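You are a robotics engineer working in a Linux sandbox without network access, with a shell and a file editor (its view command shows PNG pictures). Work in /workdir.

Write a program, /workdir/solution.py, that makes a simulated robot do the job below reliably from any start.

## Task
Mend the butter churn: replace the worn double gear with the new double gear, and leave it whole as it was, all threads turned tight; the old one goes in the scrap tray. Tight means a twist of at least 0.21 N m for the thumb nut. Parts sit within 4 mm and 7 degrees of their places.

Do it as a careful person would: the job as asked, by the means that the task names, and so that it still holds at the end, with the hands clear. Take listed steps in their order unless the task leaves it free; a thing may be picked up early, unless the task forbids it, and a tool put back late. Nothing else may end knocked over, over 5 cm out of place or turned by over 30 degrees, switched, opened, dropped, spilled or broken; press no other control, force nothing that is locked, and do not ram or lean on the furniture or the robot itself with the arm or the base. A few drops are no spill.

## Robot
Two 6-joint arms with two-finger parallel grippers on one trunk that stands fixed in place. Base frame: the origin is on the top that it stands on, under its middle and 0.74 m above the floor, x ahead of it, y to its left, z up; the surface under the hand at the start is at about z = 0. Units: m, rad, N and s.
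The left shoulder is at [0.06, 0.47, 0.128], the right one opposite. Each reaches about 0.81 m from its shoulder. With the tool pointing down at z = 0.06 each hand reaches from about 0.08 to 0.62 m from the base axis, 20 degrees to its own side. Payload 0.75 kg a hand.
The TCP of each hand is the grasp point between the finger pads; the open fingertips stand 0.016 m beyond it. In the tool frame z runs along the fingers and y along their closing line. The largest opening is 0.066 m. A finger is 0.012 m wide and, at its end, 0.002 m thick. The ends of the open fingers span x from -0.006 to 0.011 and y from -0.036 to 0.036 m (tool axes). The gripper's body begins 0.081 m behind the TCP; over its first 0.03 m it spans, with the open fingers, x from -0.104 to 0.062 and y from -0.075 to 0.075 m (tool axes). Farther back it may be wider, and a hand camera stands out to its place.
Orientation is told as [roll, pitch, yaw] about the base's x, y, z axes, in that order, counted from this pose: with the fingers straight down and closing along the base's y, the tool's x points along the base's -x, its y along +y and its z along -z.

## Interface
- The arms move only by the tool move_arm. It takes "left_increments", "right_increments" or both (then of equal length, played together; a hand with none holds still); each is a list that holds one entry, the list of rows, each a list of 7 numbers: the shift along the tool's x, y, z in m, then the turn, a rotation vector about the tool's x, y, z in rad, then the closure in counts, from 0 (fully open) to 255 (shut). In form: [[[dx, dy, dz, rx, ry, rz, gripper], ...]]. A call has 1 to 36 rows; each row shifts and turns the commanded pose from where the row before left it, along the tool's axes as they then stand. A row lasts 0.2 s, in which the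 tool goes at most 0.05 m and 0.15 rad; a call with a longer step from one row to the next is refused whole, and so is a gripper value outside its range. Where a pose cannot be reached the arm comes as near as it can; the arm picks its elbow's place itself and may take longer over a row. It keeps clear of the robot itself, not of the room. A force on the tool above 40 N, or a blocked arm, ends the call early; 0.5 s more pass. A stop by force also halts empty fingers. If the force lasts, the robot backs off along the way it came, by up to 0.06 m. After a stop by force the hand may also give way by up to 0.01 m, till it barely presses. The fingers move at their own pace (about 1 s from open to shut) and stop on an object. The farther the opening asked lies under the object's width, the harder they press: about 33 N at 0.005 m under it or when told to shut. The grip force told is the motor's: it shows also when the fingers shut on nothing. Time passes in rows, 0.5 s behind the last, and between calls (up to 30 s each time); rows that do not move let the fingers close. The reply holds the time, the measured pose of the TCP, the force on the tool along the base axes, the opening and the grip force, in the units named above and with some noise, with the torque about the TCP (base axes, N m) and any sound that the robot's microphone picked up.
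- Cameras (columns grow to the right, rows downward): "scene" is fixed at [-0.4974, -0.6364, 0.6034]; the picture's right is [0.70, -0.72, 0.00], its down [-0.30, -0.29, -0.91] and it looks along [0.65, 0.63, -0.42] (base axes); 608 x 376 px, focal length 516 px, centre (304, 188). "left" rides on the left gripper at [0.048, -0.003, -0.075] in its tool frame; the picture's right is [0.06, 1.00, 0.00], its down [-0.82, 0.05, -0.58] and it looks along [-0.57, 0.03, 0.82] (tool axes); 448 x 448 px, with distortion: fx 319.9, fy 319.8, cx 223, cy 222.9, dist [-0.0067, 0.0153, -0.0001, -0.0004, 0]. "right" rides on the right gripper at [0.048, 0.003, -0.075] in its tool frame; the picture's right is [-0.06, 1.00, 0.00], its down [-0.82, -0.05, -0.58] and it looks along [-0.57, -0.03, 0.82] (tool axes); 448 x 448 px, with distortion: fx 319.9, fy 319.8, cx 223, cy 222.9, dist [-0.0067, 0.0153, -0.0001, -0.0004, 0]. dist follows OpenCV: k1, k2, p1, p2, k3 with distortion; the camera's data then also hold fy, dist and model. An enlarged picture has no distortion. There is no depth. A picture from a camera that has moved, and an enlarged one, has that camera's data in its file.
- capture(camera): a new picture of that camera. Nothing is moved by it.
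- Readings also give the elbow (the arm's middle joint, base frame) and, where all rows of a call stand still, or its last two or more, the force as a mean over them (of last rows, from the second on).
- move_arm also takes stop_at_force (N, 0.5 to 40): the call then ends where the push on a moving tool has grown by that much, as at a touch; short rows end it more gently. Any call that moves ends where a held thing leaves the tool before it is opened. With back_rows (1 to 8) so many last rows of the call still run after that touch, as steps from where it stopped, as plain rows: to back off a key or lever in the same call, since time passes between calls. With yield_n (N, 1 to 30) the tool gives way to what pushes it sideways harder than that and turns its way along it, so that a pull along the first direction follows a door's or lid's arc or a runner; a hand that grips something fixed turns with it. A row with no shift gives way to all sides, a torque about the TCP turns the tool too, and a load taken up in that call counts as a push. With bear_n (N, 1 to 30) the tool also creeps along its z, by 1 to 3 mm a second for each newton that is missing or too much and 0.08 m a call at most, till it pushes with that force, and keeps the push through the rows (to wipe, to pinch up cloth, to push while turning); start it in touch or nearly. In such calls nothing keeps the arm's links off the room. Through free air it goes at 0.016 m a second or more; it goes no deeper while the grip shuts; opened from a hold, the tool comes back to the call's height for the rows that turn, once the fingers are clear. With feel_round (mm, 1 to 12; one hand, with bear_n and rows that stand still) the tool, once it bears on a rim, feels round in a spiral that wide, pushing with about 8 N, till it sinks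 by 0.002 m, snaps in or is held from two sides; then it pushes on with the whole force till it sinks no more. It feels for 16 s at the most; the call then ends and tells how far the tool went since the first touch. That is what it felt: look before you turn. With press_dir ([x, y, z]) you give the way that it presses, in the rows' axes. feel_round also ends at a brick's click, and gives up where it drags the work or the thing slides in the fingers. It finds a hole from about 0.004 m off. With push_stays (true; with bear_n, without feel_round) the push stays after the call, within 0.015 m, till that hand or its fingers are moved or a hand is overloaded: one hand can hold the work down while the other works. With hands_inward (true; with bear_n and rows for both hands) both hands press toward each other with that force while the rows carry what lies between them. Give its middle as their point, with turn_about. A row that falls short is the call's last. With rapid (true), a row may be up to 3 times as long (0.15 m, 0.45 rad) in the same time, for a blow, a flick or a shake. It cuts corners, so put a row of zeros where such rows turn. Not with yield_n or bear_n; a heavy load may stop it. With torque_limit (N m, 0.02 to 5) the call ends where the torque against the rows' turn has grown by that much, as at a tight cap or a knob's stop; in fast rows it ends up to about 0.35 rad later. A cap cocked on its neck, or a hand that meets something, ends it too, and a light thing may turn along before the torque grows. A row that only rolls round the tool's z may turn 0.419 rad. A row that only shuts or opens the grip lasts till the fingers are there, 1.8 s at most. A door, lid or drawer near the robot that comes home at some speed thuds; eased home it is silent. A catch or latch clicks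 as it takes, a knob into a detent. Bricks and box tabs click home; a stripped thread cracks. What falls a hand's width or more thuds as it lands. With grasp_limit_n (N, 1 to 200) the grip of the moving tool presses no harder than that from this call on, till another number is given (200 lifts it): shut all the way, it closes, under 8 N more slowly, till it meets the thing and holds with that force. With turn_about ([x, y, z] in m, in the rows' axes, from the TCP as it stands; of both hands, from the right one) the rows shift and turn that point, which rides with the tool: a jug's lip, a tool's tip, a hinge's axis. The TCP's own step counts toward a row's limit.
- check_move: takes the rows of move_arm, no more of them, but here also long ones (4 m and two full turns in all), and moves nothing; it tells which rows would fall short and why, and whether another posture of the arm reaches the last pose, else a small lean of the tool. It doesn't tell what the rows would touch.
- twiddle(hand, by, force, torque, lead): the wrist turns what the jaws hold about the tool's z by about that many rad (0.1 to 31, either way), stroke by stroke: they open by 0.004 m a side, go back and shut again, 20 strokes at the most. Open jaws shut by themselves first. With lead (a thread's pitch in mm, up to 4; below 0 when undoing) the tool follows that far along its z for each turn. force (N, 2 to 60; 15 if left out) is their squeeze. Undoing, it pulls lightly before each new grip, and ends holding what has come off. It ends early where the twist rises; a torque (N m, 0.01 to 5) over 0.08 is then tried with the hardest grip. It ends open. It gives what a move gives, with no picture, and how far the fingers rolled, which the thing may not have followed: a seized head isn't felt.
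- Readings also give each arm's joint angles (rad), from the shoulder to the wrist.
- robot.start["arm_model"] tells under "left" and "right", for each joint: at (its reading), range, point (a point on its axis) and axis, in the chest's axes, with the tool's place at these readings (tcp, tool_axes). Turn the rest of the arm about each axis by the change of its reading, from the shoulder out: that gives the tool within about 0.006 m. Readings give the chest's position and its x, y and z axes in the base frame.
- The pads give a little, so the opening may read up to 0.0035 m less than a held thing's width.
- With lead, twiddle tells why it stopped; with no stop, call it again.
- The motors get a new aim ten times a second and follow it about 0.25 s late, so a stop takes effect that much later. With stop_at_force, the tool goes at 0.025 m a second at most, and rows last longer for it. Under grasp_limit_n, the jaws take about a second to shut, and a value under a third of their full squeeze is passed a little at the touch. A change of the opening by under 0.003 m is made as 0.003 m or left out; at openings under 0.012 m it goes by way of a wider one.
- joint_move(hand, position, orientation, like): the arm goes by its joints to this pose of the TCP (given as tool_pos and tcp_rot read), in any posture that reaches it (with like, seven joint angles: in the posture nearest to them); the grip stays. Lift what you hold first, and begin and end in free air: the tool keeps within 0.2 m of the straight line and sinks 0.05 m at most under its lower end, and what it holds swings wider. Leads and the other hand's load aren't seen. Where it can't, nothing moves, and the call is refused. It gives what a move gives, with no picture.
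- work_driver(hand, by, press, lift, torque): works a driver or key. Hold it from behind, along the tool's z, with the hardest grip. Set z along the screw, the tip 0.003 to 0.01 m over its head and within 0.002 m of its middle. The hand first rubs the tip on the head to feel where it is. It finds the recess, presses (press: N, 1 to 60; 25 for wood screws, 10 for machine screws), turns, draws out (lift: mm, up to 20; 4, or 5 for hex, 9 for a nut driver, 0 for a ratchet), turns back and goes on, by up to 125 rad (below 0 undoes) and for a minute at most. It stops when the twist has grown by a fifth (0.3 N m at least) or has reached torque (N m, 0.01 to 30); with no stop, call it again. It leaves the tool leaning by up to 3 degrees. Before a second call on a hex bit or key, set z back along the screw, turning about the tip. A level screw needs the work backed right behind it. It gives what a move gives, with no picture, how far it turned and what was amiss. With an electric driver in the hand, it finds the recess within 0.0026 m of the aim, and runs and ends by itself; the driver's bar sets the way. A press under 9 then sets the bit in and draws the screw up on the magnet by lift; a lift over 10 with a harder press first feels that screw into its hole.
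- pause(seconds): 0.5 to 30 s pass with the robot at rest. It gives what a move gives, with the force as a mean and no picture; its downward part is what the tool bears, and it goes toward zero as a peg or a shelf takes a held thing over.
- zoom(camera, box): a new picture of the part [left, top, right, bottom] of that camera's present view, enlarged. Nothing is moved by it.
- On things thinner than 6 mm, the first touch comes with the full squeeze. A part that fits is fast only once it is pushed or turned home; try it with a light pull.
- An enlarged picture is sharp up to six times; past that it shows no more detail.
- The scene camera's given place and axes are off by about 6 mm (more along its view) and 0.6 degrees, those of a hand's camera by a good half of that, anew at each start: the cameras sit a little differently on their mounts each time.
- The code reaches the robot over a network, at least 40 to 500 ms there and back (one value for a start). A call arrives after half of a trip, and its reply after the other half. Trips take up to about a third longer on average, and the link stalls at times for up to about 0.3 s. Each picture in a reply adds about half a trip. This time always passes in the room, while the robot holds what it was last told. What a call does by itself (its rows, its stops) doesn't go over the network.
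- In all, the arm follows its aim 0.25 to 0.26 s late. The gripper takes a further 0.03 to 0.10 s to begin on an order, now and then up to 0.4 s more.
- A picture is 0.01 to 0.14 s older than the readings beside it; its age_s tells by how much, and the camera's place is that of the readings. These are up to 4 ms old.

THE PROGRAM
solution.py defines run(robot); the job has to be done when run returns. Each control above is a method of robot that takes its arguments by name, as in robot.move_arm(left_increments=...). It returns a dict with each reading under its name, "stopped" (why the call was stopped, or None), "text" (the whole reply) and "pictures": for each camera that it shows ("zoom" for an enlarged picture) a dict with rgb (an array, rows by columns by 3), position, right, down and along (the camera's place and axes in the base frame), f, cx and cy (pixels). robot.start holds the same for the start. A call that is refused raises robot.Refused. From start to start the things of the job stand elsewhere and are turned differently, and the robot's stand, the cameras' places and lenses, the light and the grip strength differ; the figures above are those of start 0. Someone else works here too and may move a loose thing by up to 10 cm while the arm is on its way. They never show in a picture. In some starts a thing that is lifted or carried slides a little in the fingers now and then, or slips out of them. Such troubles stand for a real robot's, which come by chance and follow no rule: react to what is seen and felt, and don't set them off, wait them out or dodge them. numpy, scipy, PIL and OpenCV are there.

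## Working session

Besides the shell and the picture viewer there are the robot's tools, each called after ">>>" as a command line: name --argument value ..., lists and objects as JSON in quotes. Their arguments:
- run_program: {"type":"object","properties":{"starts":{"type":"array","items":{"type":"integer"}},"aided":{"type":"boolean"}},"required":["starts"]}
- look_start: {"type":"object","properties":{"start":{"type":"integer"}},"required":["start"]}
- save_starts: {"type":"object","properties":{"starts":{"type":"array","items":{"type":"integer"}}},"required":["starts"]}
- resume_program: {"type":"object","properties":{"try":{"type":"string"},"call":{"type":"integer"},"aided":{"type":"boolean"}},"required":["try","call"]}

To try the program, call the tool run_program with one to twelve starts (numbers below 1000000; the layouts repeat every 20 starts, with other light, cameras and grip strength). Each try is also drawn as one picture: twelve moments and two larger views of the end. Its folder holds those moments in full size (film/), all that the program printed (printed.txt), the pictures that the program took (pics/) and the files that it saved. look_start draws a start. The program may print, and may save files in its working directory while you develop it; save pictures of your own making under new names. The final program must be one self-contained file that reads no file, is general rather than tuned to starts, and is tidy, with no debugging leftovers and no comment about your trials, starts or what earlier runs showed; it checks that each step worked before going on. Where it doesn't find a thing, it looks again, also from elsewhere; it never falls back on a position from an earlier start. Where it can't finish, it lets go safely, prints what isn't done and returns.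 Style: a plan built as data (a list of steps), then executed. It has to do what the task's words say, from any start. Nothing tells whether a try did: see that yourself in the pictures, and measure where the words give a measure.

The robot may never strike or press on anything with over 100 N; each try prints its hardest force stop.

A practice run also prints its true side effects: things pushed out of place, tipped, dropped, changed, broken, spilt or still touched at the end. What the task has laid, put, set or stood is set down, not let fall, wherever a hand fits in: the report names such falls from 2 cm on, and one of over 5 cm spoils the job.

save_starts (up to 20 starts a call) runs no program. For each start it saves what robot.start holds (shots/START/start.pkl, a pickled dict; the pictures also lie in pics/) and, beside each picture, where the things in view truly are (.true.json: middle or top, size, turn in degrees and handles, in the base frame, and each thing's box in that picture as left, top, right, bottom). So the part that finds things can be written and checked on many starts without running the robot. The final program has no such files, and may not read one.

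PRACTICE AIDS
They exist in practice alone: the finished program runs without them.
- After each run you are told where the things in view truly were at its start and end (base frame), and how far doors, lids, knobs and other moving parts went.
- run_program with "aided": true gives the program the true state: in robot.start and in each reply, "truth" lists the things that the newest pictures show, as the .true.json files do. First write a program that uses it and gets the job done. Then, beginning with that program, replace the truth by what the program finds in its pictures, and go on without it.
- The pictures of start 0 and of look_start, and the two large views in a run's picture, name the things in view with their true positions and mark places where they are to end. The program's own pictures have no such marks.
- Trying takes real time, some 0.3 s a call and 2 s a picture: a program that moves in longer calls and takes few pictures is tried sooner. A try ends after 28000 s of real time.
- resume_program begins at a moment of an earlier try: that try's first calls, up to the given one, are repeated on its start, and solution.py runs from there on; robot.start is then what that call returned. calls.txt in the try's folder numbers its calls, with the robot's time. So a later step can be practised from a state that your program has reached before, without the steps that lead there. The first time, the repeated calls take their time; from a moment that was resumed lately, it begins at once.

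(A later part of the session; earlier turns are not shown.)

```bash
cd /workdir; cat src/d_arms.py src/e_room.py
```

```text
# ---------------------------------------------------------------- arms

FRICTION = np.array([2.2, 6.5, 6.5, 3, 3, 2.5]) * 1e-3   # how far each joint trails its command, rad
MAX_OPENING = 66 * MM


class Chain:
    """The kinematics of one arm, from the model that the robot gives."""

    def __init__(self, start, side):
        model = start['arm_model'][side]
        chest = pose(start['chest position'], np.array(start['chest axes']).T)
        self.joints = [k for k, axis in enumerate(model['axis']) if np.any(axis)]
        self.rest = np.array(model['at'])[self.joints]
        self.low, self.high = np.array(model['range'])[self.joints].T
        self.points = apply(chest, np.array(model['point'])[self.joints])
        self.axes = unit(np.array(model['axis'])[self.joints] @ chest[:3, :3].T)
        self.tool = chest @ pose(model['tcp'], Rotation.from_matrix(np.array(model['tool_axes']).T).as_matrix())
        self.span = length(np.diff(self.points[[1, 2, 4]], axis=0)).sum()   # from shoulder to wrist

    def links(self, q):
        """The pose of the tool, and a point and the axis of each joint."""
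        T, points, axes = np.eye(4), [], []
        for point, axis, angle in zip(self.points, self.axes, q - self.rest):
            points.append(apply(T, point))
            axes.append(T[:3, :3] @ axis)
            R = spin(axis * angle)
            T = T @ pose(point - R @ point, R)
        return T @ self.tool, np.array(points), np.array(axes)

    def forward(self, q):
        return self.links(q)[0]

    def solve(self, goal, q):
        """The joint angles near q that reach goal, or None."""
        q = np.array(q, float)
        for _ in range(20):
            T, points, axes = self.links(q)
            miss = gap(goal, T)
            if np.abs(miss).max() < 2e-5:
                return q
            J = np.c_[np.cross(axes, T[:3, 3] - points), axes].T
            step = np.linalg.solve(J.T @ J + 1e-5 * np.eye(6), J.T @ miss)
            q += step * min(1, .5 / np.abs(step).max())
        return None


def fingers_at(opening):
    return [(shape, pose([0, side * opening / 2, 0])) for side, shape in FINGERS.items()]


class Hand:
    """One arm with its gripper and camera.

    q are the joint angles as the motors tell them, aim is where they are commanded to, and sag is the part
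    of the difference that friction doesn't explain. bias holds what the pictures show to be wrong with the
    readings: six joint offsets, then a shift and a turn of fingers and camera, which ride together.
    """

    def __init__(self, robot, side):
        self.robot, self.side = robot, side
        self.chain = Chain(robot.start, side)
        self.shoulder = self.chain.points[1]
        self.bias = np.zeros(12)
        self.q = self.chain.rest
        self.note(robot.start)
        self.aim, self.sag = self.q.copy(), np.zeros(6)
        self.closure = 0
        self.mount = inv(self.T) @ View(robot.start['pictures'][side]).T
        self.balance = np.ones(3, np.float32)

    # -- where it is

    def note(self, reply):
        self.reply = reply
        R = Rotation.from_euler('xyz', self.reading('tcp_rot')).as_matrix() @ FINGERS_DOWN
        told = self.reading('joint angles')[self.chain.joints]
        q = self.chain.solve(pose(self.reading('tool_pos'), R), told)
        self.q = told if q is None else q
        self.opening = float(self.reading('gripper_width'))

    def reading(self, name):
        return np.array(self.reply[f'{self.side}_{name}'])

    @property
    def seating(self):
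        return pose(self.bias[6:9], spin(self.bias[9:]))

    def forward(self, q):
        return self.chain.forward(q + self.bias[:6]) @ self.seating

    @property
    def T(self):
        return self.forward(self.q)

    def look(self):
        """A new picture, which knows the state of the hand that it was taken with."""
        view = View(self.robot.capture(camera=self.side)['pictures'][self.side])
        view.hand, view.q, view.opening = self, self.q, self.opening
        return self.place(view)

    def place(self, view):
        """Brings a picture up to date with what has been learnt about the hand."""
        T = self.forward(view.q)
        view.T, view.balance = T @ self.mount, self.balance
        view.fingers = [(shape, T @ place) for shape, place in fingers_at(view.opening)]
        return view

    def find_balance(self, views):
        """Learns the camera's colour cast from the table, the largest plain patch in its pictures."""
        colours = [view.rgb[max(view.patches, key=np.sum)] for view in views if view.patches]
        if colours:
            colour = np.median(np.vstack(colours), 0)
            self.balance = (colour.mean() / colour).astype(np.float32)

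    def find_mount(self, view):
        """Learns where the camera sits from the outlines of the fingers in a picture. Tells whether it did."""
        fingers, T = fingers_at(view.opening), self.forward(view.q)
        fits = [match(view, fingers, T, (), (5 * MM, .45 * DEG), (6, 4, 2, 1, .7), FINGER_TIP * UP, T @ pose(d))
                for d in np.mgrid[-1:2, -1:2:2, -1:2:2].reshape(3, -1).T * [5 * MM, 3 * MM, 3 * MM]]
        best = max(fits, key=lambda fit: fit.score)
        if best.score > .75:
            self.mount = inv(best.T) @ view.T
        return best.score > .75

    # -- where it can go

    def solve(self, goal, q):
        q = self.chain.solve(goal @ inv(self.seating), q + self.bias[:6])
        return None if q is None else q - self.bias[:6]

    def posture(self, goal, margin=0.06):
        """The joint readings that put the tool at goal, elbow up, or None where it is out of reach."""
        chain = self.chain
        there, here = goal[:2, 3] - self.shoulder[:2], chain.tool[:2, 3] - self.shoulder[:2]
        q = chain.rest.copy()
        q[0] += wrapped(bearing(there) - bearing(here)) * np.sign(chain.axes[0, 2])
        q[5] += rotvec(goal[:3, :3] @ chain.forward(q)[:3, :3].T)[2] * np.sign(chain.axes[5, 2])
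        q = self.solve(goal, q)
        if q is None:
            return None
        q = wrapped(q)
        return q if np.all((q > chain.low + margin) & (q < chain.high - margin)) else None

    def line(self, goal, q=None):
        """Postures along the straight line from q, or from the present posture, to goal."""
        q = self.q if q is None else q
        T = self.forward(q)
        d = gap(goal, T)
        n = 1 + int(max(length(d[:3]) / 0.02, length(d[3:]) / 0.3))
        path = []
        for k in range(1, n + 1):
            q = self.solve(nudged(T, d * k / n, T[:3, 3]), q)
            if q is None:
                raise Failed(f'the {self.side} hand does not reach')
            path.append(q)
        return path

    def ascent(self, q, height):
        """Postures from q straight up to that height, drawn in toward the shoulder where the arm is too short."""
        T, path = self.forward(q), []
        wrist = self.chain.links(q + self.bias[:6])[1][4] - self.shoulder
        out = wrist * [1, 1, 0]
        for rise in np.arange(height - T[2, 3], 0, -.025)[::-1]:
            reach = np.sqrt(max(.975 * self.chain.span, length(wrist)) ** 2 - (wrist[2] + rise) ** 2)
            q = self.solve(pose(rise * UP - unit(out) * max(0, length(out) - reach)) @ T, q)
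            if q is None or np.any((q < self.chain.low) | (q > self.chain.high)):
                break
            path.append(q)
        return path

    def route(self, q, height):
        """Postures that lead up to that height, across, and down to posture q."""
        up, down = [self.q, *self.ascent(self.q, height)], [q, *self.ascent(q, height)]
        count = 2 + int(np.abs(down[-1] - up[-1]).max() / .12)
        return up[1:] + list(np.linspace(up[-1], down[-1], count)[1:-1]) + down[::-1]

    def vantages(self, point, distance, turn=0., lean=0.):
        """Postures in which the camera looks at a point, first from above and then from nearer the shoulder."""
        R = spin((bearing(point - self.shoulder) + turn) * UP) @ FINGERS_DOWN
        sight = unit(R @ self.mount[:3, :3] @ [0, -.25, 1])
        eye = point - distance * sight
        for back in np.arange(lean, .5, .03):
            there = eye + back * unit((self.shoulder - point) * [1, 1, 0])
            axis = np.cross(sight, unit(point - there))
            aimed = spin(unit(axis) * np.arcsin(length(axis))) @ R
            q = self.posture(pose(there - aimed @ self.mount[:3, 3], aimed))
            if q is not None:
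                yield q

    # -- moving

    def send(self, rows, **how):
        """Plays rows and tells whether all of them ran."""
        for k in range(0, len(rows), 36):
            self.note(self.robot.move_arm(**{f'{self.side}_increments': [rows[k:k + 36]]}, **how))
            if self.reply['stopped'] or any(words in self.reply['text'] for words in ('out of reach', 'short by')):
                self.forget_aim()
                return False
        return True

    def forget_aim(self):
        self.aim, self.sag = self.q.copy(), np.zeros(6)

    def follow(self, path, step=0.035, touching=False, **how):
        """Goes through postures, leading each joint by its friction. Tells whether the move ran to its end."""
        rows, start, q = [], self.q, self.q
        lead = self.aim - self.q - self.sag
        command = self.chain.forward(self.aim)
        for goal in path:
            d = gap(self.chain.forward(goal), self.chain.forward(q))
            n = 1 + int(max(length(d[:3]) / step, length(d[3:]) / .125, np.abs(goal - q)[[0, 5]].max() / .2))
            for between in np.linspace(q, goal, n + 1)[1:]:
                lead = np.clip(lead + 6 * (goal - q) / n, -FRICTION, FRICTION)
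                following = self.chain.forward(between + self.sag + lead)
                rows += self.rows(inv(command) @ following)
                command = following
            q = goal
        self.aim = q + self.sag + lead
        done = self.send(rows + [self.still()], **how)
        if done and not touching:
            trail = self.aim - self.q
            slid = (np.abs(lead) >= FRICTION) & (np.abs(self.q - start) > 2e-3)
            self.sag = np.where(slid, trail - lead, np.clip(self.sag, trail - FRICTION, trail + FRICTION))
        return done

    def rows(self, move):
        turn = rotvec(move[:3, :3])
        n = 1 + int(max(length(move[:3, 3]) / .049, length(turn) / .148))
        return [[*map(float, move[:3, 3] @ spin(turn * k / n) / n), *map(float, turn / n), self.closure]
                for k in range(n)]

    def still(self):
        return [0, 0, 0, 0, 0, 0, self.closure]

    def go(self, goal, **how):
        return self.follow(self.line(goal), **how)

    def settle(self, goal, tolerance):
        """Edges toward goal till the tool is within tolerance of it sideways."""
        for _ in range(4):
            miss = gap(goal, self.T)
            if length(miss[:3] * [1, 1, .4]) < tolerance:
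                return
            self.go(goal, step=.005)

    def set_opening(self, opening):
        self.closure = int(np.clip(round(255 * (1 - opening / MAX_OPENING)), 0, 255))

    def grip(self, opening, **how):
        self.set_opening(opening)
        self.send([self.still()], **how)

    def wiggle(self, radius, angle):
        """Circles and turns to and fro under a light push, as one does with a part that sticks."""
        phases = np.linspace(0, 4 * np.pi, 25)
        size = np.minimum(1, np.minimum(phases, phases[::-1]) / 2)
        poses = [pose(s * radius * np.array([np.cos(a), np.sin(a), 0]), spin(s * angle * np.sin(a / 2) * UP))
                 for a, s in zip(phases, size)]
        self.send([row for A, B in zip(poses, poses[1:]) for row in self.rows(inv(A) @ B)], bear_n=3)
        self.forget_aim()

    def roll(self, angle, rise=0., rate=.41):
        """Rows that turn the tool about its own axis, clockwise from above where the angle is positive."""
        n = 1 + int(abs(angle) / rate)
        self.aim[5] += angle * np.sign(self.chain.axes[5] @ self.chain.tool[:3, 2])
        self.aim = self.chain.solve(self.chain.forward(self.aim) @ pose(-rise * UP), self.aim)
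        return [[0, 0, -rise / n, 0, 0, angle / n, self.closure]] * n


class Calibration:
    """Works out the bias of both hands from sightings of one thing that stands level on the table."""

    SPREAD = np.tile(np.r_[np.array([2.5, 1.5, 1.5, 3.5, 3.5, 2]) * DEG, [.5 * MM] * 3, [.25 * DEG] * 3], 2)
    NOISE = np.diag(np.r_[[.4 * MM] * 3, [.2 * DEG] * 3] ** 2)

    def __init__(self, hands, pivot):
        self.hands, self.pivot = hands, pivot
        self.sightings = []

    def add(self, view, found):
        """Takes in a sighting and returns the pose that it now gives."""
        spread = np.linalg.inv(found.weight + np.eye(6)) + self.NOISE
        seen = inv(view.hand.forward(view.q)) @ found.T
        self.sightings.append((view.hand, view.q, seen, np.linalg.inv(spread)))
        trust = np.ones(len(self.sightings))
        for _ in range(5):
            level = levelled(view.hand.forward(view.q) @ seen)
            rows = [(*self.linearised(*sighting[:3], level), sighting[3]) for sighting in self.sightings]
            bias = np.concatenate([hand.bias for hand in self.hands])
            H = np.diag(np.r_[self.SPREAD ** -2, 1, 1, 1]) + sum(t * A.T @ W @ A for t, (A, _, W) in zip(trust, rows))
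            g = np.r_[bias / self.SPREAD ** 2, 0, 0, 0] + sum(t * A.T @ W @ miss for t, (A, miss, W) in zip(trust, rows))
            change = -np.linalg.solve(H, g)
            trust = np.array([1 / (1 + (miss + A @ change) @ W @ (miss + A @ change) / 12) for A, miss, W in rows])
            for hand, part in zip(self.hands, np.split(change[:24], 2)):
                hand.bias = hand.bias + part
        self.trust = trust
        return view.hand.forward(view.q) @ seen

    def linearised(self, hand, q, seen, level):
        """How far a sighting is off the level pose, and how that changes with the biases and with that pose."""
        tool, points, axes = hand.chain.links(q + hand.bias[:6])
        T = hand.forward(q) @ seen
        centre, frame = apply(T, self.pivot), tool[:3, :3].T
        A = np.zeros((6, 27))
        first = 12 * self.hands.index(hand)
        A[:, first:first + 12] = np.vstack([np.c_[np.cross(axes, centre - points), axes], np.c_[frame, 0 * frame],
                                            np.c_[np.cross(frame, centre - tool[:3, 3]), frame]]).T
        A[[0, 1, 5], [24, 25, 26]] = -1
        return A, gap(T, level, self.pivot)


# ---------------------------------------------------------------- the room

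CELL = 10 * MM
TALLEST = 0.28   # what stands on the table unrecognised is taken to be this high
ROOMY = 25 * MM  # more clearance than this is of no further use


class Room:
    """A map of the table: where it has been seen to be bare, and where something else stands."""

    CORNER, SIZE = np.array([-.3, -.8, 0]), np.array([100, 160, 1])

    def __init__(self, hands):
        self.cells = self.CORNER + CELL * np.moveaxis(np.indices(self.SIZE), 0, -1)[:, :, 0]
        self.body = [(TRUNK, pose()), *((ARM_BASE, pose(hand.shoulder * [1, 1, 0])) for hand in hands)]
        self.bare = np.zeros(self.SIZE[:2], bool)
        self.table, self.strange = self.bare.copy(), self.bare.copy()

    def index(self, P):
        """The row and column of the cell under each point."""
        return np.clip(((P - self.CORNER) / CELL).round().astype(int), 0, self.SIZE - 1)[..., :2]

    def at(self, layer, P):
        return layer[tuple(np.moveaxis(self.index(P), -1, 0))]

    def footprint(self, outlines, margin):
        mask = np.zeros(self.SIZE[:2], np.uint8)
        for P in outlines:
            fill(mask, self.index(P)[:, ::-1])
        return widened(mask > 0, margin)

    def chart(self, views, items):
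        """Maps the table from pictures of it; items are the things on it that have been recognised."""
        for view in views:
            pixels = view.project(self.cells.reshape(-1, 3))
            shown = view.shows(pixels)
            u, v = pixels[shown].round().astype(int).T
            self.bare.reshape(-1)[shown] |= view.bare[v, u]
        labels, _ = ndimage.label(self.bare)
        self.bare = labels == 1 + np.bincount(labels[labels > 0] - 1, minlength=1).argmax()
        self.table = self.footprint([self.cells[self.bare]], 0)
        feet = [apply(T, shape.corners[shape.corners[:, 2] < .05]) for shape, T in items + self.body]
        self.bare |= self.footprint(feet, 3 * CELL) & self.table
        labels, _ = ndimage.label(ndimage.binary_opening(self.table & ~self.bare, np.ones((3, 3))))
        large = (labels > 0) & (np.bincount(labels.flat)[labels] * CELL ** 2 > .008)
        self.strange = ~widened(~widened(large, .08), .08)

    def obstacles(self, items):
        """Points on all that a hand could run into."""
        rim = self.strange & ~ndimage.binary_erosion(self.strange)
        walls = [self.cells[rim] + z * UP for z in np.arange(0, TALLEST, .02)] + [self.cells[self.strange] + TALLEST * UP]
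        return cKDTree(np.vstack([*walls, *(apply(T, shape.dots) for shape, T in items + self.body)]))

    def free(self, items):
        """How far each cell is from anything that isn't bare table."""
        feet = [apply(T, shape.corners[shape.corners[:, 2] < .06]) for shape, T in items + self.body]
        return CELL * ndimage.distance_transform_edt(self.bare & ~self.strange & ~self.footprint(feet, 0))


def widened(mask, margin):
    return CELL * ndimage.distance_transform_edt(~mask) <= margin if mask.any() else mask


class Envelope:
    """Balls that stand for a hand with what it holds, to tell how far it stays from the obstacles."""

    def __init__(self, hand, obstacles, opening, load=()):
        self.hand, self.obstacles = hand, obstacles
        fingers = np.vstack([apply(T, np.vstack([shape.dots, shape.corners])) for shape, T in fingers_at(opening)])
        near = np.vstack([fingers, *(apply(T, shape.dots) for shape, T in load)])
        self.balls = np.vstack([np.c_[near, np.zeros(len(near))], np.c_[GRIPPER.dots[::3], np.full(len(GRIPPER.dots[::3]), .01)]])

    def clearance_of(self, P, radii):
        return min(ROOMY, (self.obstacles.query(P, distance_upper_bound=ROOMY + np.max(radii))[0] - radii).min())

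    def of_tool(self, T):
        return self.clearance_of(apply(T, self.balls[:, :3]), self.balls[:, 3])

    def of_arm(self, q):
        """The clearance of the hand and of the links that lead to it."""
        _, joints, _ = self.hand.chain.links(q + self.hand.bias[:6])
        links = np.vstack([np.linspace(joints[a], joints[b], 10) for a, b in ((1, 2), (2, 4), (4, 5))])
        links = links[length(links - self.hand.shoulder) > .15]
        return min(self.of_tool(self.hand.forward(q)), self.clearance_of(links, .04))
```

```bash
cd /workdir; cat src/f_senses.py src/h_plan.py
```

```text
# ---------------------------------------------------------------- knowing where things are

SURE = .62   # the share of a thing's edges that have to show where they should
SLACK = dict(loose=np.r_[4 * MM, 4 * MM, 2 * MM, .7 * DEG, .7 * DEG, 3 * DEG],
             seated=np.r_[1 * MM, 1 * MM, 2 * MM, .7 * DEG, .7 * DEG, 3 * DEG],
             held=(2 * MM, 1.5 * DEG), churn=(4 * MM, 1 * DEG), wide=(6 * MM, 4 * DEG), unknown=(15 * MM, 5 * DEG))
SURVEY = [(.16, 10), (.2, 45), (.32, 50), (.32, 80), (.16, 75), (.18, 115)]   # distance and bearing from the shoulder
SIGHTINGS = [(.26, 0, 0), (.24, 70, 0), (.24, -70, .03), (.24, 0, .12)]   # distance, turn and lean for calibrating
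HIGH = .36


class Scene:
    """Keeps track of the things, finds them in pictures and moves the hands about between them."""

    def __init__(self, robot):
        self.hands = [Hand(robot, side) for side in ('left', 'right')]
        self.things = things_of_the_job()
        self.churn, self.tray = self.things['churn'], self.things['scrap tray']
        self.room = Room(self.hands)
        self.busy = None

    def group(self, thing):
        return [other for other in self.things.values() if other.on is thing] + [thing]

    def items(self, but=()):
        """Shape and pose of all things whose place is known."""
        lost = [member for thing in self.things.values() if thing.place is None for member in self.group(thing)]
        return [thing.item for thing in self.things.values() if thing not in [*but, *lost]]

    # -- getting about

    def envelope(self, hand, but=(), opening=None):
        load = self.group(hand)[:-1]
        return Envelope(hand, self.room.obstacles(self.items([*but, *load])), opening or hand.opening,
                        [(part.shape, part.place) for part in load])

    def high_posture(self, hand, distance, angle):
        inward = -np.sign(hand.shoulder[1])
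        return hand.posture(pose(hand.shoulder * [1, 1, 0]) @ yawed(inward * angle * DEG)
                            @ pose([distance, 0, HIGH], FINGERS_DOWN))

    def travel(self, hand, q):
        """Brings a hand to a posture by the lowest way that is clear, with the other hand out of the way."""
        if q is None:
            raise Failed(f'the {hand.side} hand does not reach')
        if self.busy not in (None, hand):
            self.rest()
        self.busy, envelope = hand, self.envelope(hand)
        enough = min(envelope.of_arm(hand.q), envelope.of_arm(q)) - 3 * MM
        routes = []
        for height in (.1, .18, .26, .3, .33, HIGH):
            route = hand.route(q, height)
            routes.append((min(map(envelope.of_arm, route)), route))
            if routes[-1][0] >= enough:
                break
        if not hand.follow(max(routes, key=lambda pair: pair[0])[1]):
            raise Failed(f'the {hand.side} hand was stopped on its way')

    def rest(self):
        if self.busy:
            self.travel(self.busy, self.high_posture(self.busy, .2, 0))
        self.busy = None

    def look_at(self, hand, point, distance, turn=0., lean=0.):
        envelope = self.envelope(hand)
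        self.travel(hand, next((q for q in hand.vantages(point, distance, turn, lean)
                                if envelope.of_arm(q) > 15 * MM), None))
        return hand.look()

    def nearest(self, point):
        return sorted(self.hands, key=lambda hand: length(hand.shoulder - point))

    def survey(self):
        """Pictures of the whole table, taken as they are asked for."""
        for hand, place in product(self.hands, SURVEY):
            self.travel(hand, self.high_posture(hand, *place))
            yield hand.look()

    # -- seeing

    def parted(self, view, thing):
        """A thing with all that is on it, as a rigid group, and all else that may hide it."""
        group = self.group(thing)
        return ([(member.shape, pose() if member is thing else member.place) for member in group],
                self.items(but=group) + view.fingers)

    def see(self, view, thing):
        """Tells whether a thing is about where it is thought to be, and if so notes just where."""
        rigid, others = self.parted(view, thing)
        kind = ('churn' if thing is self.churn else 'loose' if thing.on is None
                else 'held' if thing.on in self.hands else 'seated')
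        guess = thing.T if kind == 'held' else righted(thing.T, rigid[0][0].middle)
        found = match(view, rigid, guess, others, SLACK[kind], (3, 2, 1, .7))
        if found.score < .75:
            again = search(view, rigid, [guess], others, 30, SLACK['wide'])
            found = again if again.score > found.score + .1 else found
        if found.score > SURE:
            thing.put(found.T, thing.on)
        return found.score > SURE

    def recognise(self, view, thing, spot, yaws=None):
        """The best fit of a thing that stands near a spot on the table, turned any way."""
        rigid, others = self.parted(view, thing)
        if yaws is None:
            yaws = np.arange(0, thing.period, min(12 * DEG, thing.period / 4)) if thing.period else [0]
        if thing is not self.churn:
            guesses = [pose(spot) @ yawed(yaw) @ pose(-thing.shape.middle * [1, 1, 0]) for yaw in yaws]
            return search(view, rigid, guesses, others, 40, (8 * MM, 2 * DEG))
        plain = [item for item in rigid if item[0] in (PLATE, BRIDGE, NUT, CRANK)]
        guesses = [pose(spot + z * UP) @ yawed(yaw) for yaw in yaws for z in (-.012, .012)]
        rough = search(view, plain, guesses, others, 40, SLACK['unknown'], tries=4)
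        fits = [match(view, rigid, rough.T @ yawed(yaw), others, (4 * MM, 2 * DEG), (3, 2, 1, .7)) for yaw in (0, np.pi)]
        return max(fits, key=lambda fit: fit.score)

    def spots(self, views, thing):
        """Places on the table where pictures show what may be the thing, each with its picture, the likeliest first."""
        shape, found = PLATE if thing is self.churn else thing.shape, []
        for view in views:
            if shape.tint in ('red', 'blue'):
                mask, around = view.tints[shape.tint], ~view.cover(view.fingers, 2)
            else:
                mask, around = self.unexplained(view, thing), view.bare
            for doubt, spot in blobs(view, mask, around, shape.middle[2], ConvexHull(shape.corners[:, :2]).volume):
                if length(self.nearest(spot)[0].shoulder - spot) < .65:
                    found.append((doubt, spot, view))
        return [entry[1:] for entry in sorted(found, key=lambda entry: entry[0])]

    def unexplained(self, view, thing):
        pixels = np.moveaxis(np.indices(view.rgb.shape[:2])[::-1], 0, -1)
        open_table = ndimage.binary_erosion(self.room.table & ~self.room.strange, iterations=2)
        mask = self.room.at(open_table, view.at_height(pixels, 0)).reshape(pixels.shape[:2])
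        mask &= ~view.bare & ~view.cover(self.items(but=[thing]) + self.room.body + view.fingers, 9)
        return ndimage.binary_opening(mask, np.ones((7, 7)))

    def views_round(self, point):
        for hand, (distance, turn) in product(self.nearest(point), ((.33, 0), (.33, 90), (.33, -90))):
            if length(hand.shoulder - point) < .7:
                yield self.look_at(hand, point, distance, turn * DEG)

    def find(self, thing, views=()):
        """Looks for a thing in the given pictures, round its last place, and then all over the table."""
        height = (PLATE if thing is self.churn else thing.shape).middle[2] * UP
        nearby = () if thing.place is None else self.views_round(thing.T[:3, 3] * [1, 1, 0] + height)
        distance = .13 + .6 * length(np.ptp(thing.shape.corners[:, :2], axis=0))
        tried = []
        for batch in chain([views], ([view] for view in chain(nearby, self.survey()))):
            for spot, _ in self.spots(batch, thing)[:4]:
                visits = sum(length(spot - other) < .03 for other in tried)
                if visits < 2:
                    tried.append(spot)
                    view = self.look_at(self.nearest(spot)[0], spot + height, distance, visits * 80 * DEG)
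                    closer = [other for other, _ in self.spots([view], thing) if length(other - spot) < .05]
                    found = self.recognise(view, thing, closer[0] if closer else spot)
                    if found.score > SURE + .05:
                        return thing.put(found.T, None)
        raise Failed(f'the {thing.name} is not to be found')

    # -- first look

    def look_round(self):
        """Finds the things, maps the table and learns how the arms and cameras differ from their readings."""
        views = list(self.survey())
        for hand in self.hands:
            own = [view for view in views if view.hand is hand]
            hand.find_balance(own)
            if not any(hand.find_mount(view) for view in own[::-1]):
                raise Failed(f'the {hand.side} camera does not show its fingers')
        views = [view.hand.place(view) for view in views]
        self.find_churn(views)
        self.room.chart(views, self.items())
        views = [view.hand.place(view) for view in views + self.calibrate()]
        self.room.chart(views, self.items())
        self.find(self.tray, views)
        self.room.chart(views, self.items())
        self.find(self.things['new gear'], views)
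        self.room.chart(views, self.items())

    def find_churn(self, views):
        """Finds the churn without going near it, for the readings are still rough."""
        again = (entry for view in self.survey() for entry in self.spots([view], self.churn))
        for spot, view in chain(self.spots(views, self.churn), again):
            found = self.recognise(view, self.churn, spot, np.arange(0, np.pi, 10 * DEG))
            if found.score > SURE + .05:
                return self.churn.put(levelled(found.T), None)
        raise Failed('the churn is not to be found')

    def calibrate(self):
        """Lets each hand look at the churn from several sides, and returns the pictures."""
        calibration, views = Calibration(self.hands, PLATE.middle), []
        for hand in self.nearest(self.churn.T[:3, 3]):
            count = 0
            for distance, turn, lean in SIGHTINGS * 2:
                view = self.look_at(hand, apply(self.churn.T, .16 * UP), distance, turn * DEG, lean)
                views.append(view)
                here, yaws = self.churn.T[:3, 3] * [1, 1, 0], yaw_of(self.churn.T) + np.array([-6, 0, 6]) * DEG
                spots = [here] + [spot for spot, _ in self.spots([view], self.churn) if length(spot - here) < .12]
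                fits = (self.recognise(view, self.churn, spot, yaws) for spot in spots)
                found = next((fit for fit in fits if fit.score > SURE + .05), None)
                if found:
                    self.churn.put(levelled(calibration.add(view, found)), None)
                    count += 1
                if count == len(SIGHTINGS):
                    break
            if count < 2:
                raise Failed(f'the {hand.side} camera does not make out the churn')
        return views

# ---------------------------------------------------------------- the plan

PLAN = [
    ('look_round',),
    ('lay_aside', 'cap'),
    ('lay_aside', 'crank'),
    ('lay_aside', 'collar'),
    ('unscrew', 'first nut'),
    ('unscrew', 'second nut'),
    ('lay_aside', 'bridge'),
    ('lay_aside', 'crank gear'),
    ('scrap', 'worn gear'),
    ('fit', 'new gear'),
    ('fit', 'crank gear'),
    ('fit', 'bridge'),
    ('screw_on', 'second nut'),
    ('screw_on', 'first nut'),
    ('fit', 'collar'),
    ('fit', 'crank'),
    ('fit', 'cap'),
    ('rest',),
]


def carry_out(job, action, *names):
    """Does one step, beginning it anew where something goes wrong. Tells whether it is done."""
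    for _ in range(3):
        try:
            getattr(job, action)(*names)
            return True
        except (Failed, job.hands[0].robot.Refused) as trouble:
            print(f'{action}: {trouble}')
    return False


def run(robot):
    job = Job(robot)
    for k, step in enumerate(PLAN):
        if not carry_out(job, *step):
            print('Not done:', '; '.join(' '.join(step) for step in PLAN[k:]))
            return
```

```bash
cd /workdir; cat src/g_job.py
```

```text
# ---------------------------------------------------------------- handling the parts

TRIES = 4
TRAY_FLOOR = 4 * MM
PITCH, THREAD = 1.25 * MM, 7 * MM   # of the nuts, and how far they rise till they are off
TIGHT = .33                          # N m as read, which includes the wrist's friction
ROLL = 2.85                          # how far the wrist is rolled either way


class Job(Scene):
    """The steps of the job, and the handling that they are made of."""

    # -- choosing how

    def merit(self, envelope, tool, lift):
        """How well a hand gets at a pose and rises from it: its clearance, less a little for stretch and roll."""
        hand = envelope.hand
        q = hand.posture(tool)
        if q is None or abs(q[5]) > 2.7 or hand.posture(raised(tool, lift)) is None:
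            return -np.inf
        return envelope.of_arm(q) - .03 * length(tool[:2, 3] - hand.shoulder[:2]) - .001 * abs(q[5])

    def judge(self, hand, part, places):
        """A function that gives the merit of a grip on the part, were it at one of these places."""
        at_churn = places[0][2, 3] > .1
        envelope = self.envelope(hand, [part, *(self.group(self.churn) if at_churn else ())], part.opening)
        lift = max(part.free + 5 * MM, self.hover(part))
        return lambda grip: max(((self.merit(envelope, T @ grip, lift), T) for T in places), key=lambda pair: pair[0])

    def choose_grip(self, part, goals):
        """The hand and grip that suit the part's place best and, if any does, one of the goals too."""
        options = []
        for hand in self.hands:
            here, there = self.judge(hand, part, [part.T]), self.judge(hand, part, goals or [part.T])
            for grip in part.grips:
                merit = here(grip)[0]
                if merit > -np.inf:
                    options.append((merit + max(there(grip)[0], -1), hand, grip))
        if not options:
            raise Failed(f'the {part.name} is out of reach')
        return max(options, key=lambda option: option[0])[1:]

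    def choose_goal(self, hand, part, goals):
        merit, goal = self.judge(hand, part, goals)(inv(part.place))
        return goal if merit > -np.inf else None

    def free_place(self, hand, part, takers):
        """A pose on the bare table at which this hand can leave the part and the takers can get at it."""
        free, cells = self.room.free(self.items(but=[part])), self.room.cells
        envelope = self.envelope(hand, opening=part.opening)
        spans = np.array([length(cells - taker.shoulder * [1, 1, 0]) for taker in {hand, *takers}])
        cost = spans.max(0) + .5 * length(cells - self.churn.T[:3, 3])
        turns = np.array([0, 1, -1, 2, -2, 3, -3, 4, -4, 5, -5, 6]) * 30 * DEG
        for margin in (22 * MM, 12 * MM):
            usable = (free > margin + 10 * MM) & (spans.min(0) > .18) & (spans.max(0) < .56)
            for spot, turn in product(cells[usable][np.argsort(cost[usable])], turns):
                tool = spin((bearing(spot - hand.shoulder) + turn) * UP) @ FINGERS_DOWN
                goal = levelled(pose(spot, tool @ part.place[:3, :3]))
                if (self.room.at(free, apply(goal, part.shape.dots)).min() > margin
                        and envelope.of_tool(goal @ inv(part.place)) > .7 * margin
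                        and self.merit(envelope, goal @ inv(part.place), .08) > .7 * margin - .02
                        and all(self.gets_at(taker, part, goal) for taker in takers)):
                    return goal
        raise Failed(f'there is no room on the table for the {part.name}')

    def gets_at(self, hand, part, place):
        judge = self.judge(hand, part, [place])
        return any(judge(grip)[0] > -.005 for grip in part.grips)

    @staticmethod
    def hover(part):
        """How far the hand rises from its grip to be clear of the part."""
        return part.shape.top - part.tips + 15 * MM

    # -- looking

    def glance(self, hand, thing):
        """Looks at a thing, first at what it is on, and tells whether it is where it should be."""
        view = hand.look()
        return all(self.see(view, other) for other in ([thing.on] if isinstance(thing.on, Thing) else []) + [thing])

    def glance_with(self, hand, part, thing):
        """Looks at the part in the hand and, if one is given, at the thing that it is to be put on."""
        self.feel(hand, part)
        view = hand.look()
        self.see(view, part)
        return thing is None or self.see(view, thing)

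    def feel(self, hand, part):
        if hand.opening < part.width - 6 * MM:
            part.put(levelled(part.T), None)
            raise Failed(f'the {part.name} slipped out of the fingers')

    # -- taking

    def reach_for(self, part, goals=()):
        """Puts the open fingers of a hand round the part, and returns that hand."""
        for _ in range(TRIES):
            hand, grip = self.choose_grip(part, goals)
            hand.set_opening(part.opening)
            self.travel(hand, hand.posture(raised(part.T @ grip, self.hover(part))))
            if not self.glance(hand, part):
                self.find(part.on or part)
                continue
            above = raised(part.T @ grip, self.hover(part) - 8 * MM)
            hand.go(above, step=.01)
            if hand.go(part.T @ grip, step=.005, stop_at_force=10):
                hand.settle(part.T @ grip, 1 * MM)
                return hand
            hand.go(above, step=.01)
        raise Failed(f'the fingers do not get round the {part.name}')

    def close_on(self, hand, part):
        hand.grip(0, grasp_limit_n=200)
        if abs(hand.opening - part.width) > 2.5 * MM:
            hand.grip(part.opening)
            hand.go(raised(hand.T, self.hover(part)), step=.01)
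            raise Failed(f'the {part.name} was missed')
        part.put(part.T, hand)
        part.place[1, 3] = 0

    def take(self, part, goals=()):
        """Lifts a part off the table or the churn, and returns the hand that has it."""
        if part.on in self.hands:
            return part.on
        lift = part.free if part.on is self.churn else 15 * MM
        hand = self.reach_for(part, goals)
        self.close_on(hand, part)
        if not hand.go(raised(hand.T, lift), step=.005, stop_at_force=15):
            raise Failed(f'the {part.name} does not come away')
        self.feel(hand, part)
        return hand

    def fetch(self, part, goals):
        """Gets a part into a hand that reaches one of the goals, by way of the table if need be."""
        for _ in range(2):
            hand = self.take(part, goals)
            if self.choose_goal(hand, part, goals) is not None:
                return hand
            self.park(hand, part, takers=[other for other in self.hands if other is not hand])
        raise Failed(f'no hand can bring the {part.name} to its place')

    # -- putting down

    def bring(self, hand, part, goal):
        self.travel(hand, hand.posture(goal @ inv(part.place)))
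        self.feel(hand, part)

    def touch_down(self, hand, part, goal):
        """Lowers the part till it stands, and tells whether that was at the height of the goal."""
        hand.go(raised(goal, 9 * MM) @ inv(part.place), step=.008)
        touched = not hand.go(raised(goal, -9 * MM) @ inv(part.place), step=.002, stop_at_force=4, touching=True)
        if touched and abs(part.T[2, 3] - goal[2, 3]) < 5 * MM:
            return True
        hand.go(raised(goal, .04) @ inv(part.place), step=.01)
        return False

    def let_go(self, hand, part, on):
        """Opens the fingers, rises clear of the part and checks that it has stayed."""
        part.put(part.T, on)
        hand.grip(part.opening)
        hand.go(raised(hand.T, self.hover(part)), step=.01)
        if not self.glance(hand, part):
            raise Failed(f'the {part.name} is not where it was put')

    def park(self, hand, part, takers=()):
        goal = self.free_place(hand, part, takers)
        self.bring(hand, part, raised(goal, .04))
        self.glance_with(hand, part, None)
        if not self.touch_down(hand, part, goal):
            self.room.bare &= length(self.room.cells - goal[:3, 3]) > .03
            raise Failed(f'the {part.name} found no level place on the table')
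        self.let_go(hand, part, None)

    # -- fitting

    def seat_of(self, part, short=0.):
        """The pose in which a part belongs, turned to mesh with the one that it follows."""
        lead = self.things.get(part.follows)
        yaw = part.ratio * wrapped(yaw_of(lead.place), lead.period) if lead else 0
        return self.churn.T @ raised(part.seat, short) @ yawed(yaw)

    def insert(self, part, short=0.):
        """Slides a part down onto its pin, shaft or studs, to within short of its seat, and keeps hold of it."""
        turns = np.arange(0, 2 * np.pi, part.period) if 0 < part.period < np.pi else [0]
        hand = self.fetch(part, [self.seat_of(part) @ yawed(turn) for turn in turns])
        goal = self.choose_goal(hand, part, [self.seat_of(part) @ yawed(turn) for turn in turns])
        turn = inv(self.seat_of(part)) @ goal

        def tool(height):
            return self.seat_of(part, height) @ turn @ inv(part.place)

        def missing():
            return (inv(self.seat_of(part, short)) @ part.T)[2, 3]

        self.bring(hand, part, self.seat_of(part, part.free + 5 * MM) @ turn)
        if not self.glance_with(hand, part, self.churn):
            self.find(self.churn)
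            raise Failed('the churn was not in its place')
        hand.go(tool(part.free), step=.005)
        for _ in range(TRIES):
            hand.go(tool(part.snug + 3.5 * MM), step=.005, stop_at_force=10)
            self.glance_with(hand, part, self.churn)
            hand.settle(tool(part.snug + 3 * MM), .5 * MM)
            hand.go(tool(part.snug + 1.5 * MM), step=.003)
            for wiggle in range(4):
                hand.go(tool(short - 6 * MM), step=.003, stop_at_force=5, touching=True)
                self.feel(hand, part)
                if missing() < 2.5 * MM:
                    return hand
                if wiggle < 3:
                    hand.wiggle((1.5 + wiggle) * MM, part.play)
            hand.go(raised(hand.T, part.free - short - missing()), step=.005)
        raise Failed(f'the {part.name} does not go on')

    def check_seated(self, part):
        off = inv(part.seat) @ part.place
        if part.on is not self.churn or length(off[:3, 3]) > 2.5 * MM or tilt_of(off) > 5 * DEG:
            raise Failed(f'the {part.name} is not in its seat')

    # -- threads

    def roll_range(self, hand):
        """How far the wrist can roll either way without coming near the trunk."""
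        envelope = self.envelope(hand, self.group(self.churn))
        least = min(10 * MM, envelope.of_tool(hand.T) - 2 * MM)
        ends = []
        for way in (-1, 1):
            roll = hand.q[5]
            while way * roll < ROLL and envelope.of_tool(hand.forward(np.r_[hand.q[:5], roll + way * .15])) > least:
                roll = np.clip(roll + way * .15, -ROLL, ROLL)
            ends.append(roll)
        return ends

    def regrip(self, hand, nut, roll, squeeze):
        """Opens, rolls the wrist to that angle, looks at the nut and takes it again."""
        hand.grip(nut.opening)
        hand.send(hand.roll(roll - hand.q[5]))
        self.glance(hand, nut)
        grip = nut.T @ nut.grips[0]
        hand.settle(nut.T @ yawed(yaw_of(hand.T @ inv(grip))) @ nut.grips[0], .8 * MM)
        hand.grip(0, grasp_limit_n=squeeze)

    def turn(self, hand, nut, roll, **how):
        """Turns the nut by rolling the wrist to that angle; returns the turn and whether nothing stopped it."""
        start, height = hand.q[5], nut.place[2, 3] - nut.seat[2, 3]

        def rise(angle):
            return np.clip(height - angle * PITCH / (2 * np.pi), 0, THREAD) - height

        done = hand.send(hand.roll(roll - start, rise(roll - start)), **how)
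        nut.place = raised(nut.place, rise(hand.q[5] - start))
        return hand.q[5] - start, done

    def tighten(self, hand):
        """Twists on in small steps, and tells whether the twist got to what is needed."""
        start = hand.q[5]
        while hand.q[5] < min(ROLL, start + 1):
            if not hand.send(hand.roll(.006)) or abs(hand.reading('moment')[2]) > TIGHT:
                break
        return abs(hand.reading('moment')[2]) > TIGHT

    # -- the steps

    def lay_aside(self, name):
        part = self.things[name]
        if part.on is None:
            return self.find(part)
        self.park(self.take(part), part)

    def unscrew(self, name):
        nut = self.things[name]
        if nut.on is self.churn:
            hand = self.reach_for(nut)
            low, high = self.roll_range(hand)
            left = (THREAD / PITCH + .6) * 2 * np.pi
            for _ in range(40):
                self.regrip(hand, nut, high, 200)
                left += self.turn(hand, nut, low)[0]
                if left < 0:
                    break
            self.close_on(hand, nut)
            if not hand.go(raised(hand.T, nut.free - THREAD), step=.005, stop_at_force=10):
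                self.let_go(hand, nut, self.churn)
                raise Failed(f'the {name} does not come off')
        self.lay_aside(name)

    def scrap(self, name):
        part = self.things[name]

        def goals():
            return [levelled(self.tray.T, self.tray.T[2, 3] + TRAY_FLOOR) @ yawed(k * np.pi / 4) for k in range(8)]

        hand = self.fetch(part, goals())
        self.bring(hand, part, raised(self.choose_goal(hand, part, goals()), .09))
        if not self.glance_with(hand, part, self.tray):
            self.find(self.tray)
            raise Failed('the scrap tray was not in its place')
        if not self.touch_down(hand, part, self.choose_goal(hand, part, goals())):
            raise Failed(f'the {name} does not come to rest in the tray')
        self.let_go(hand, part, self.tray)

    def fit(self, name):
        part = self.things[name]
        hand = self.insert(part)
        self.let_go(hand, part, self.churn)
        self.check_seated(part)

    def screw_on(self, name):
        nut = self.things[name]
        if nut.on is self.churn:
            hand = self.reach_for(nut)
        else:
            hand = self.insert(nut, short=THREAD)
            nut.put(nut.T, self.churn)
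        low, high = self.roll_range(hand)
        left = (THREAD / PITCH + 4) * 2 * np.pi
        while left > 0:
            self.regrip(hand, nut, low, 12)
            turned, ran_free = self.turn(hand, nut, high, torque_limit=.1)
            left -= max(turned, 1)
            if not ran_free:
                self.regrip(hand, nut, (low + high) / 2, 200)
                if self.tighten(hand):
                    break
        self.let_go(hand, nut, self.churn)
        self.check_seated(nut)
        if left <= 0:
            raise Failed(f'the {name} does not get tight')
```

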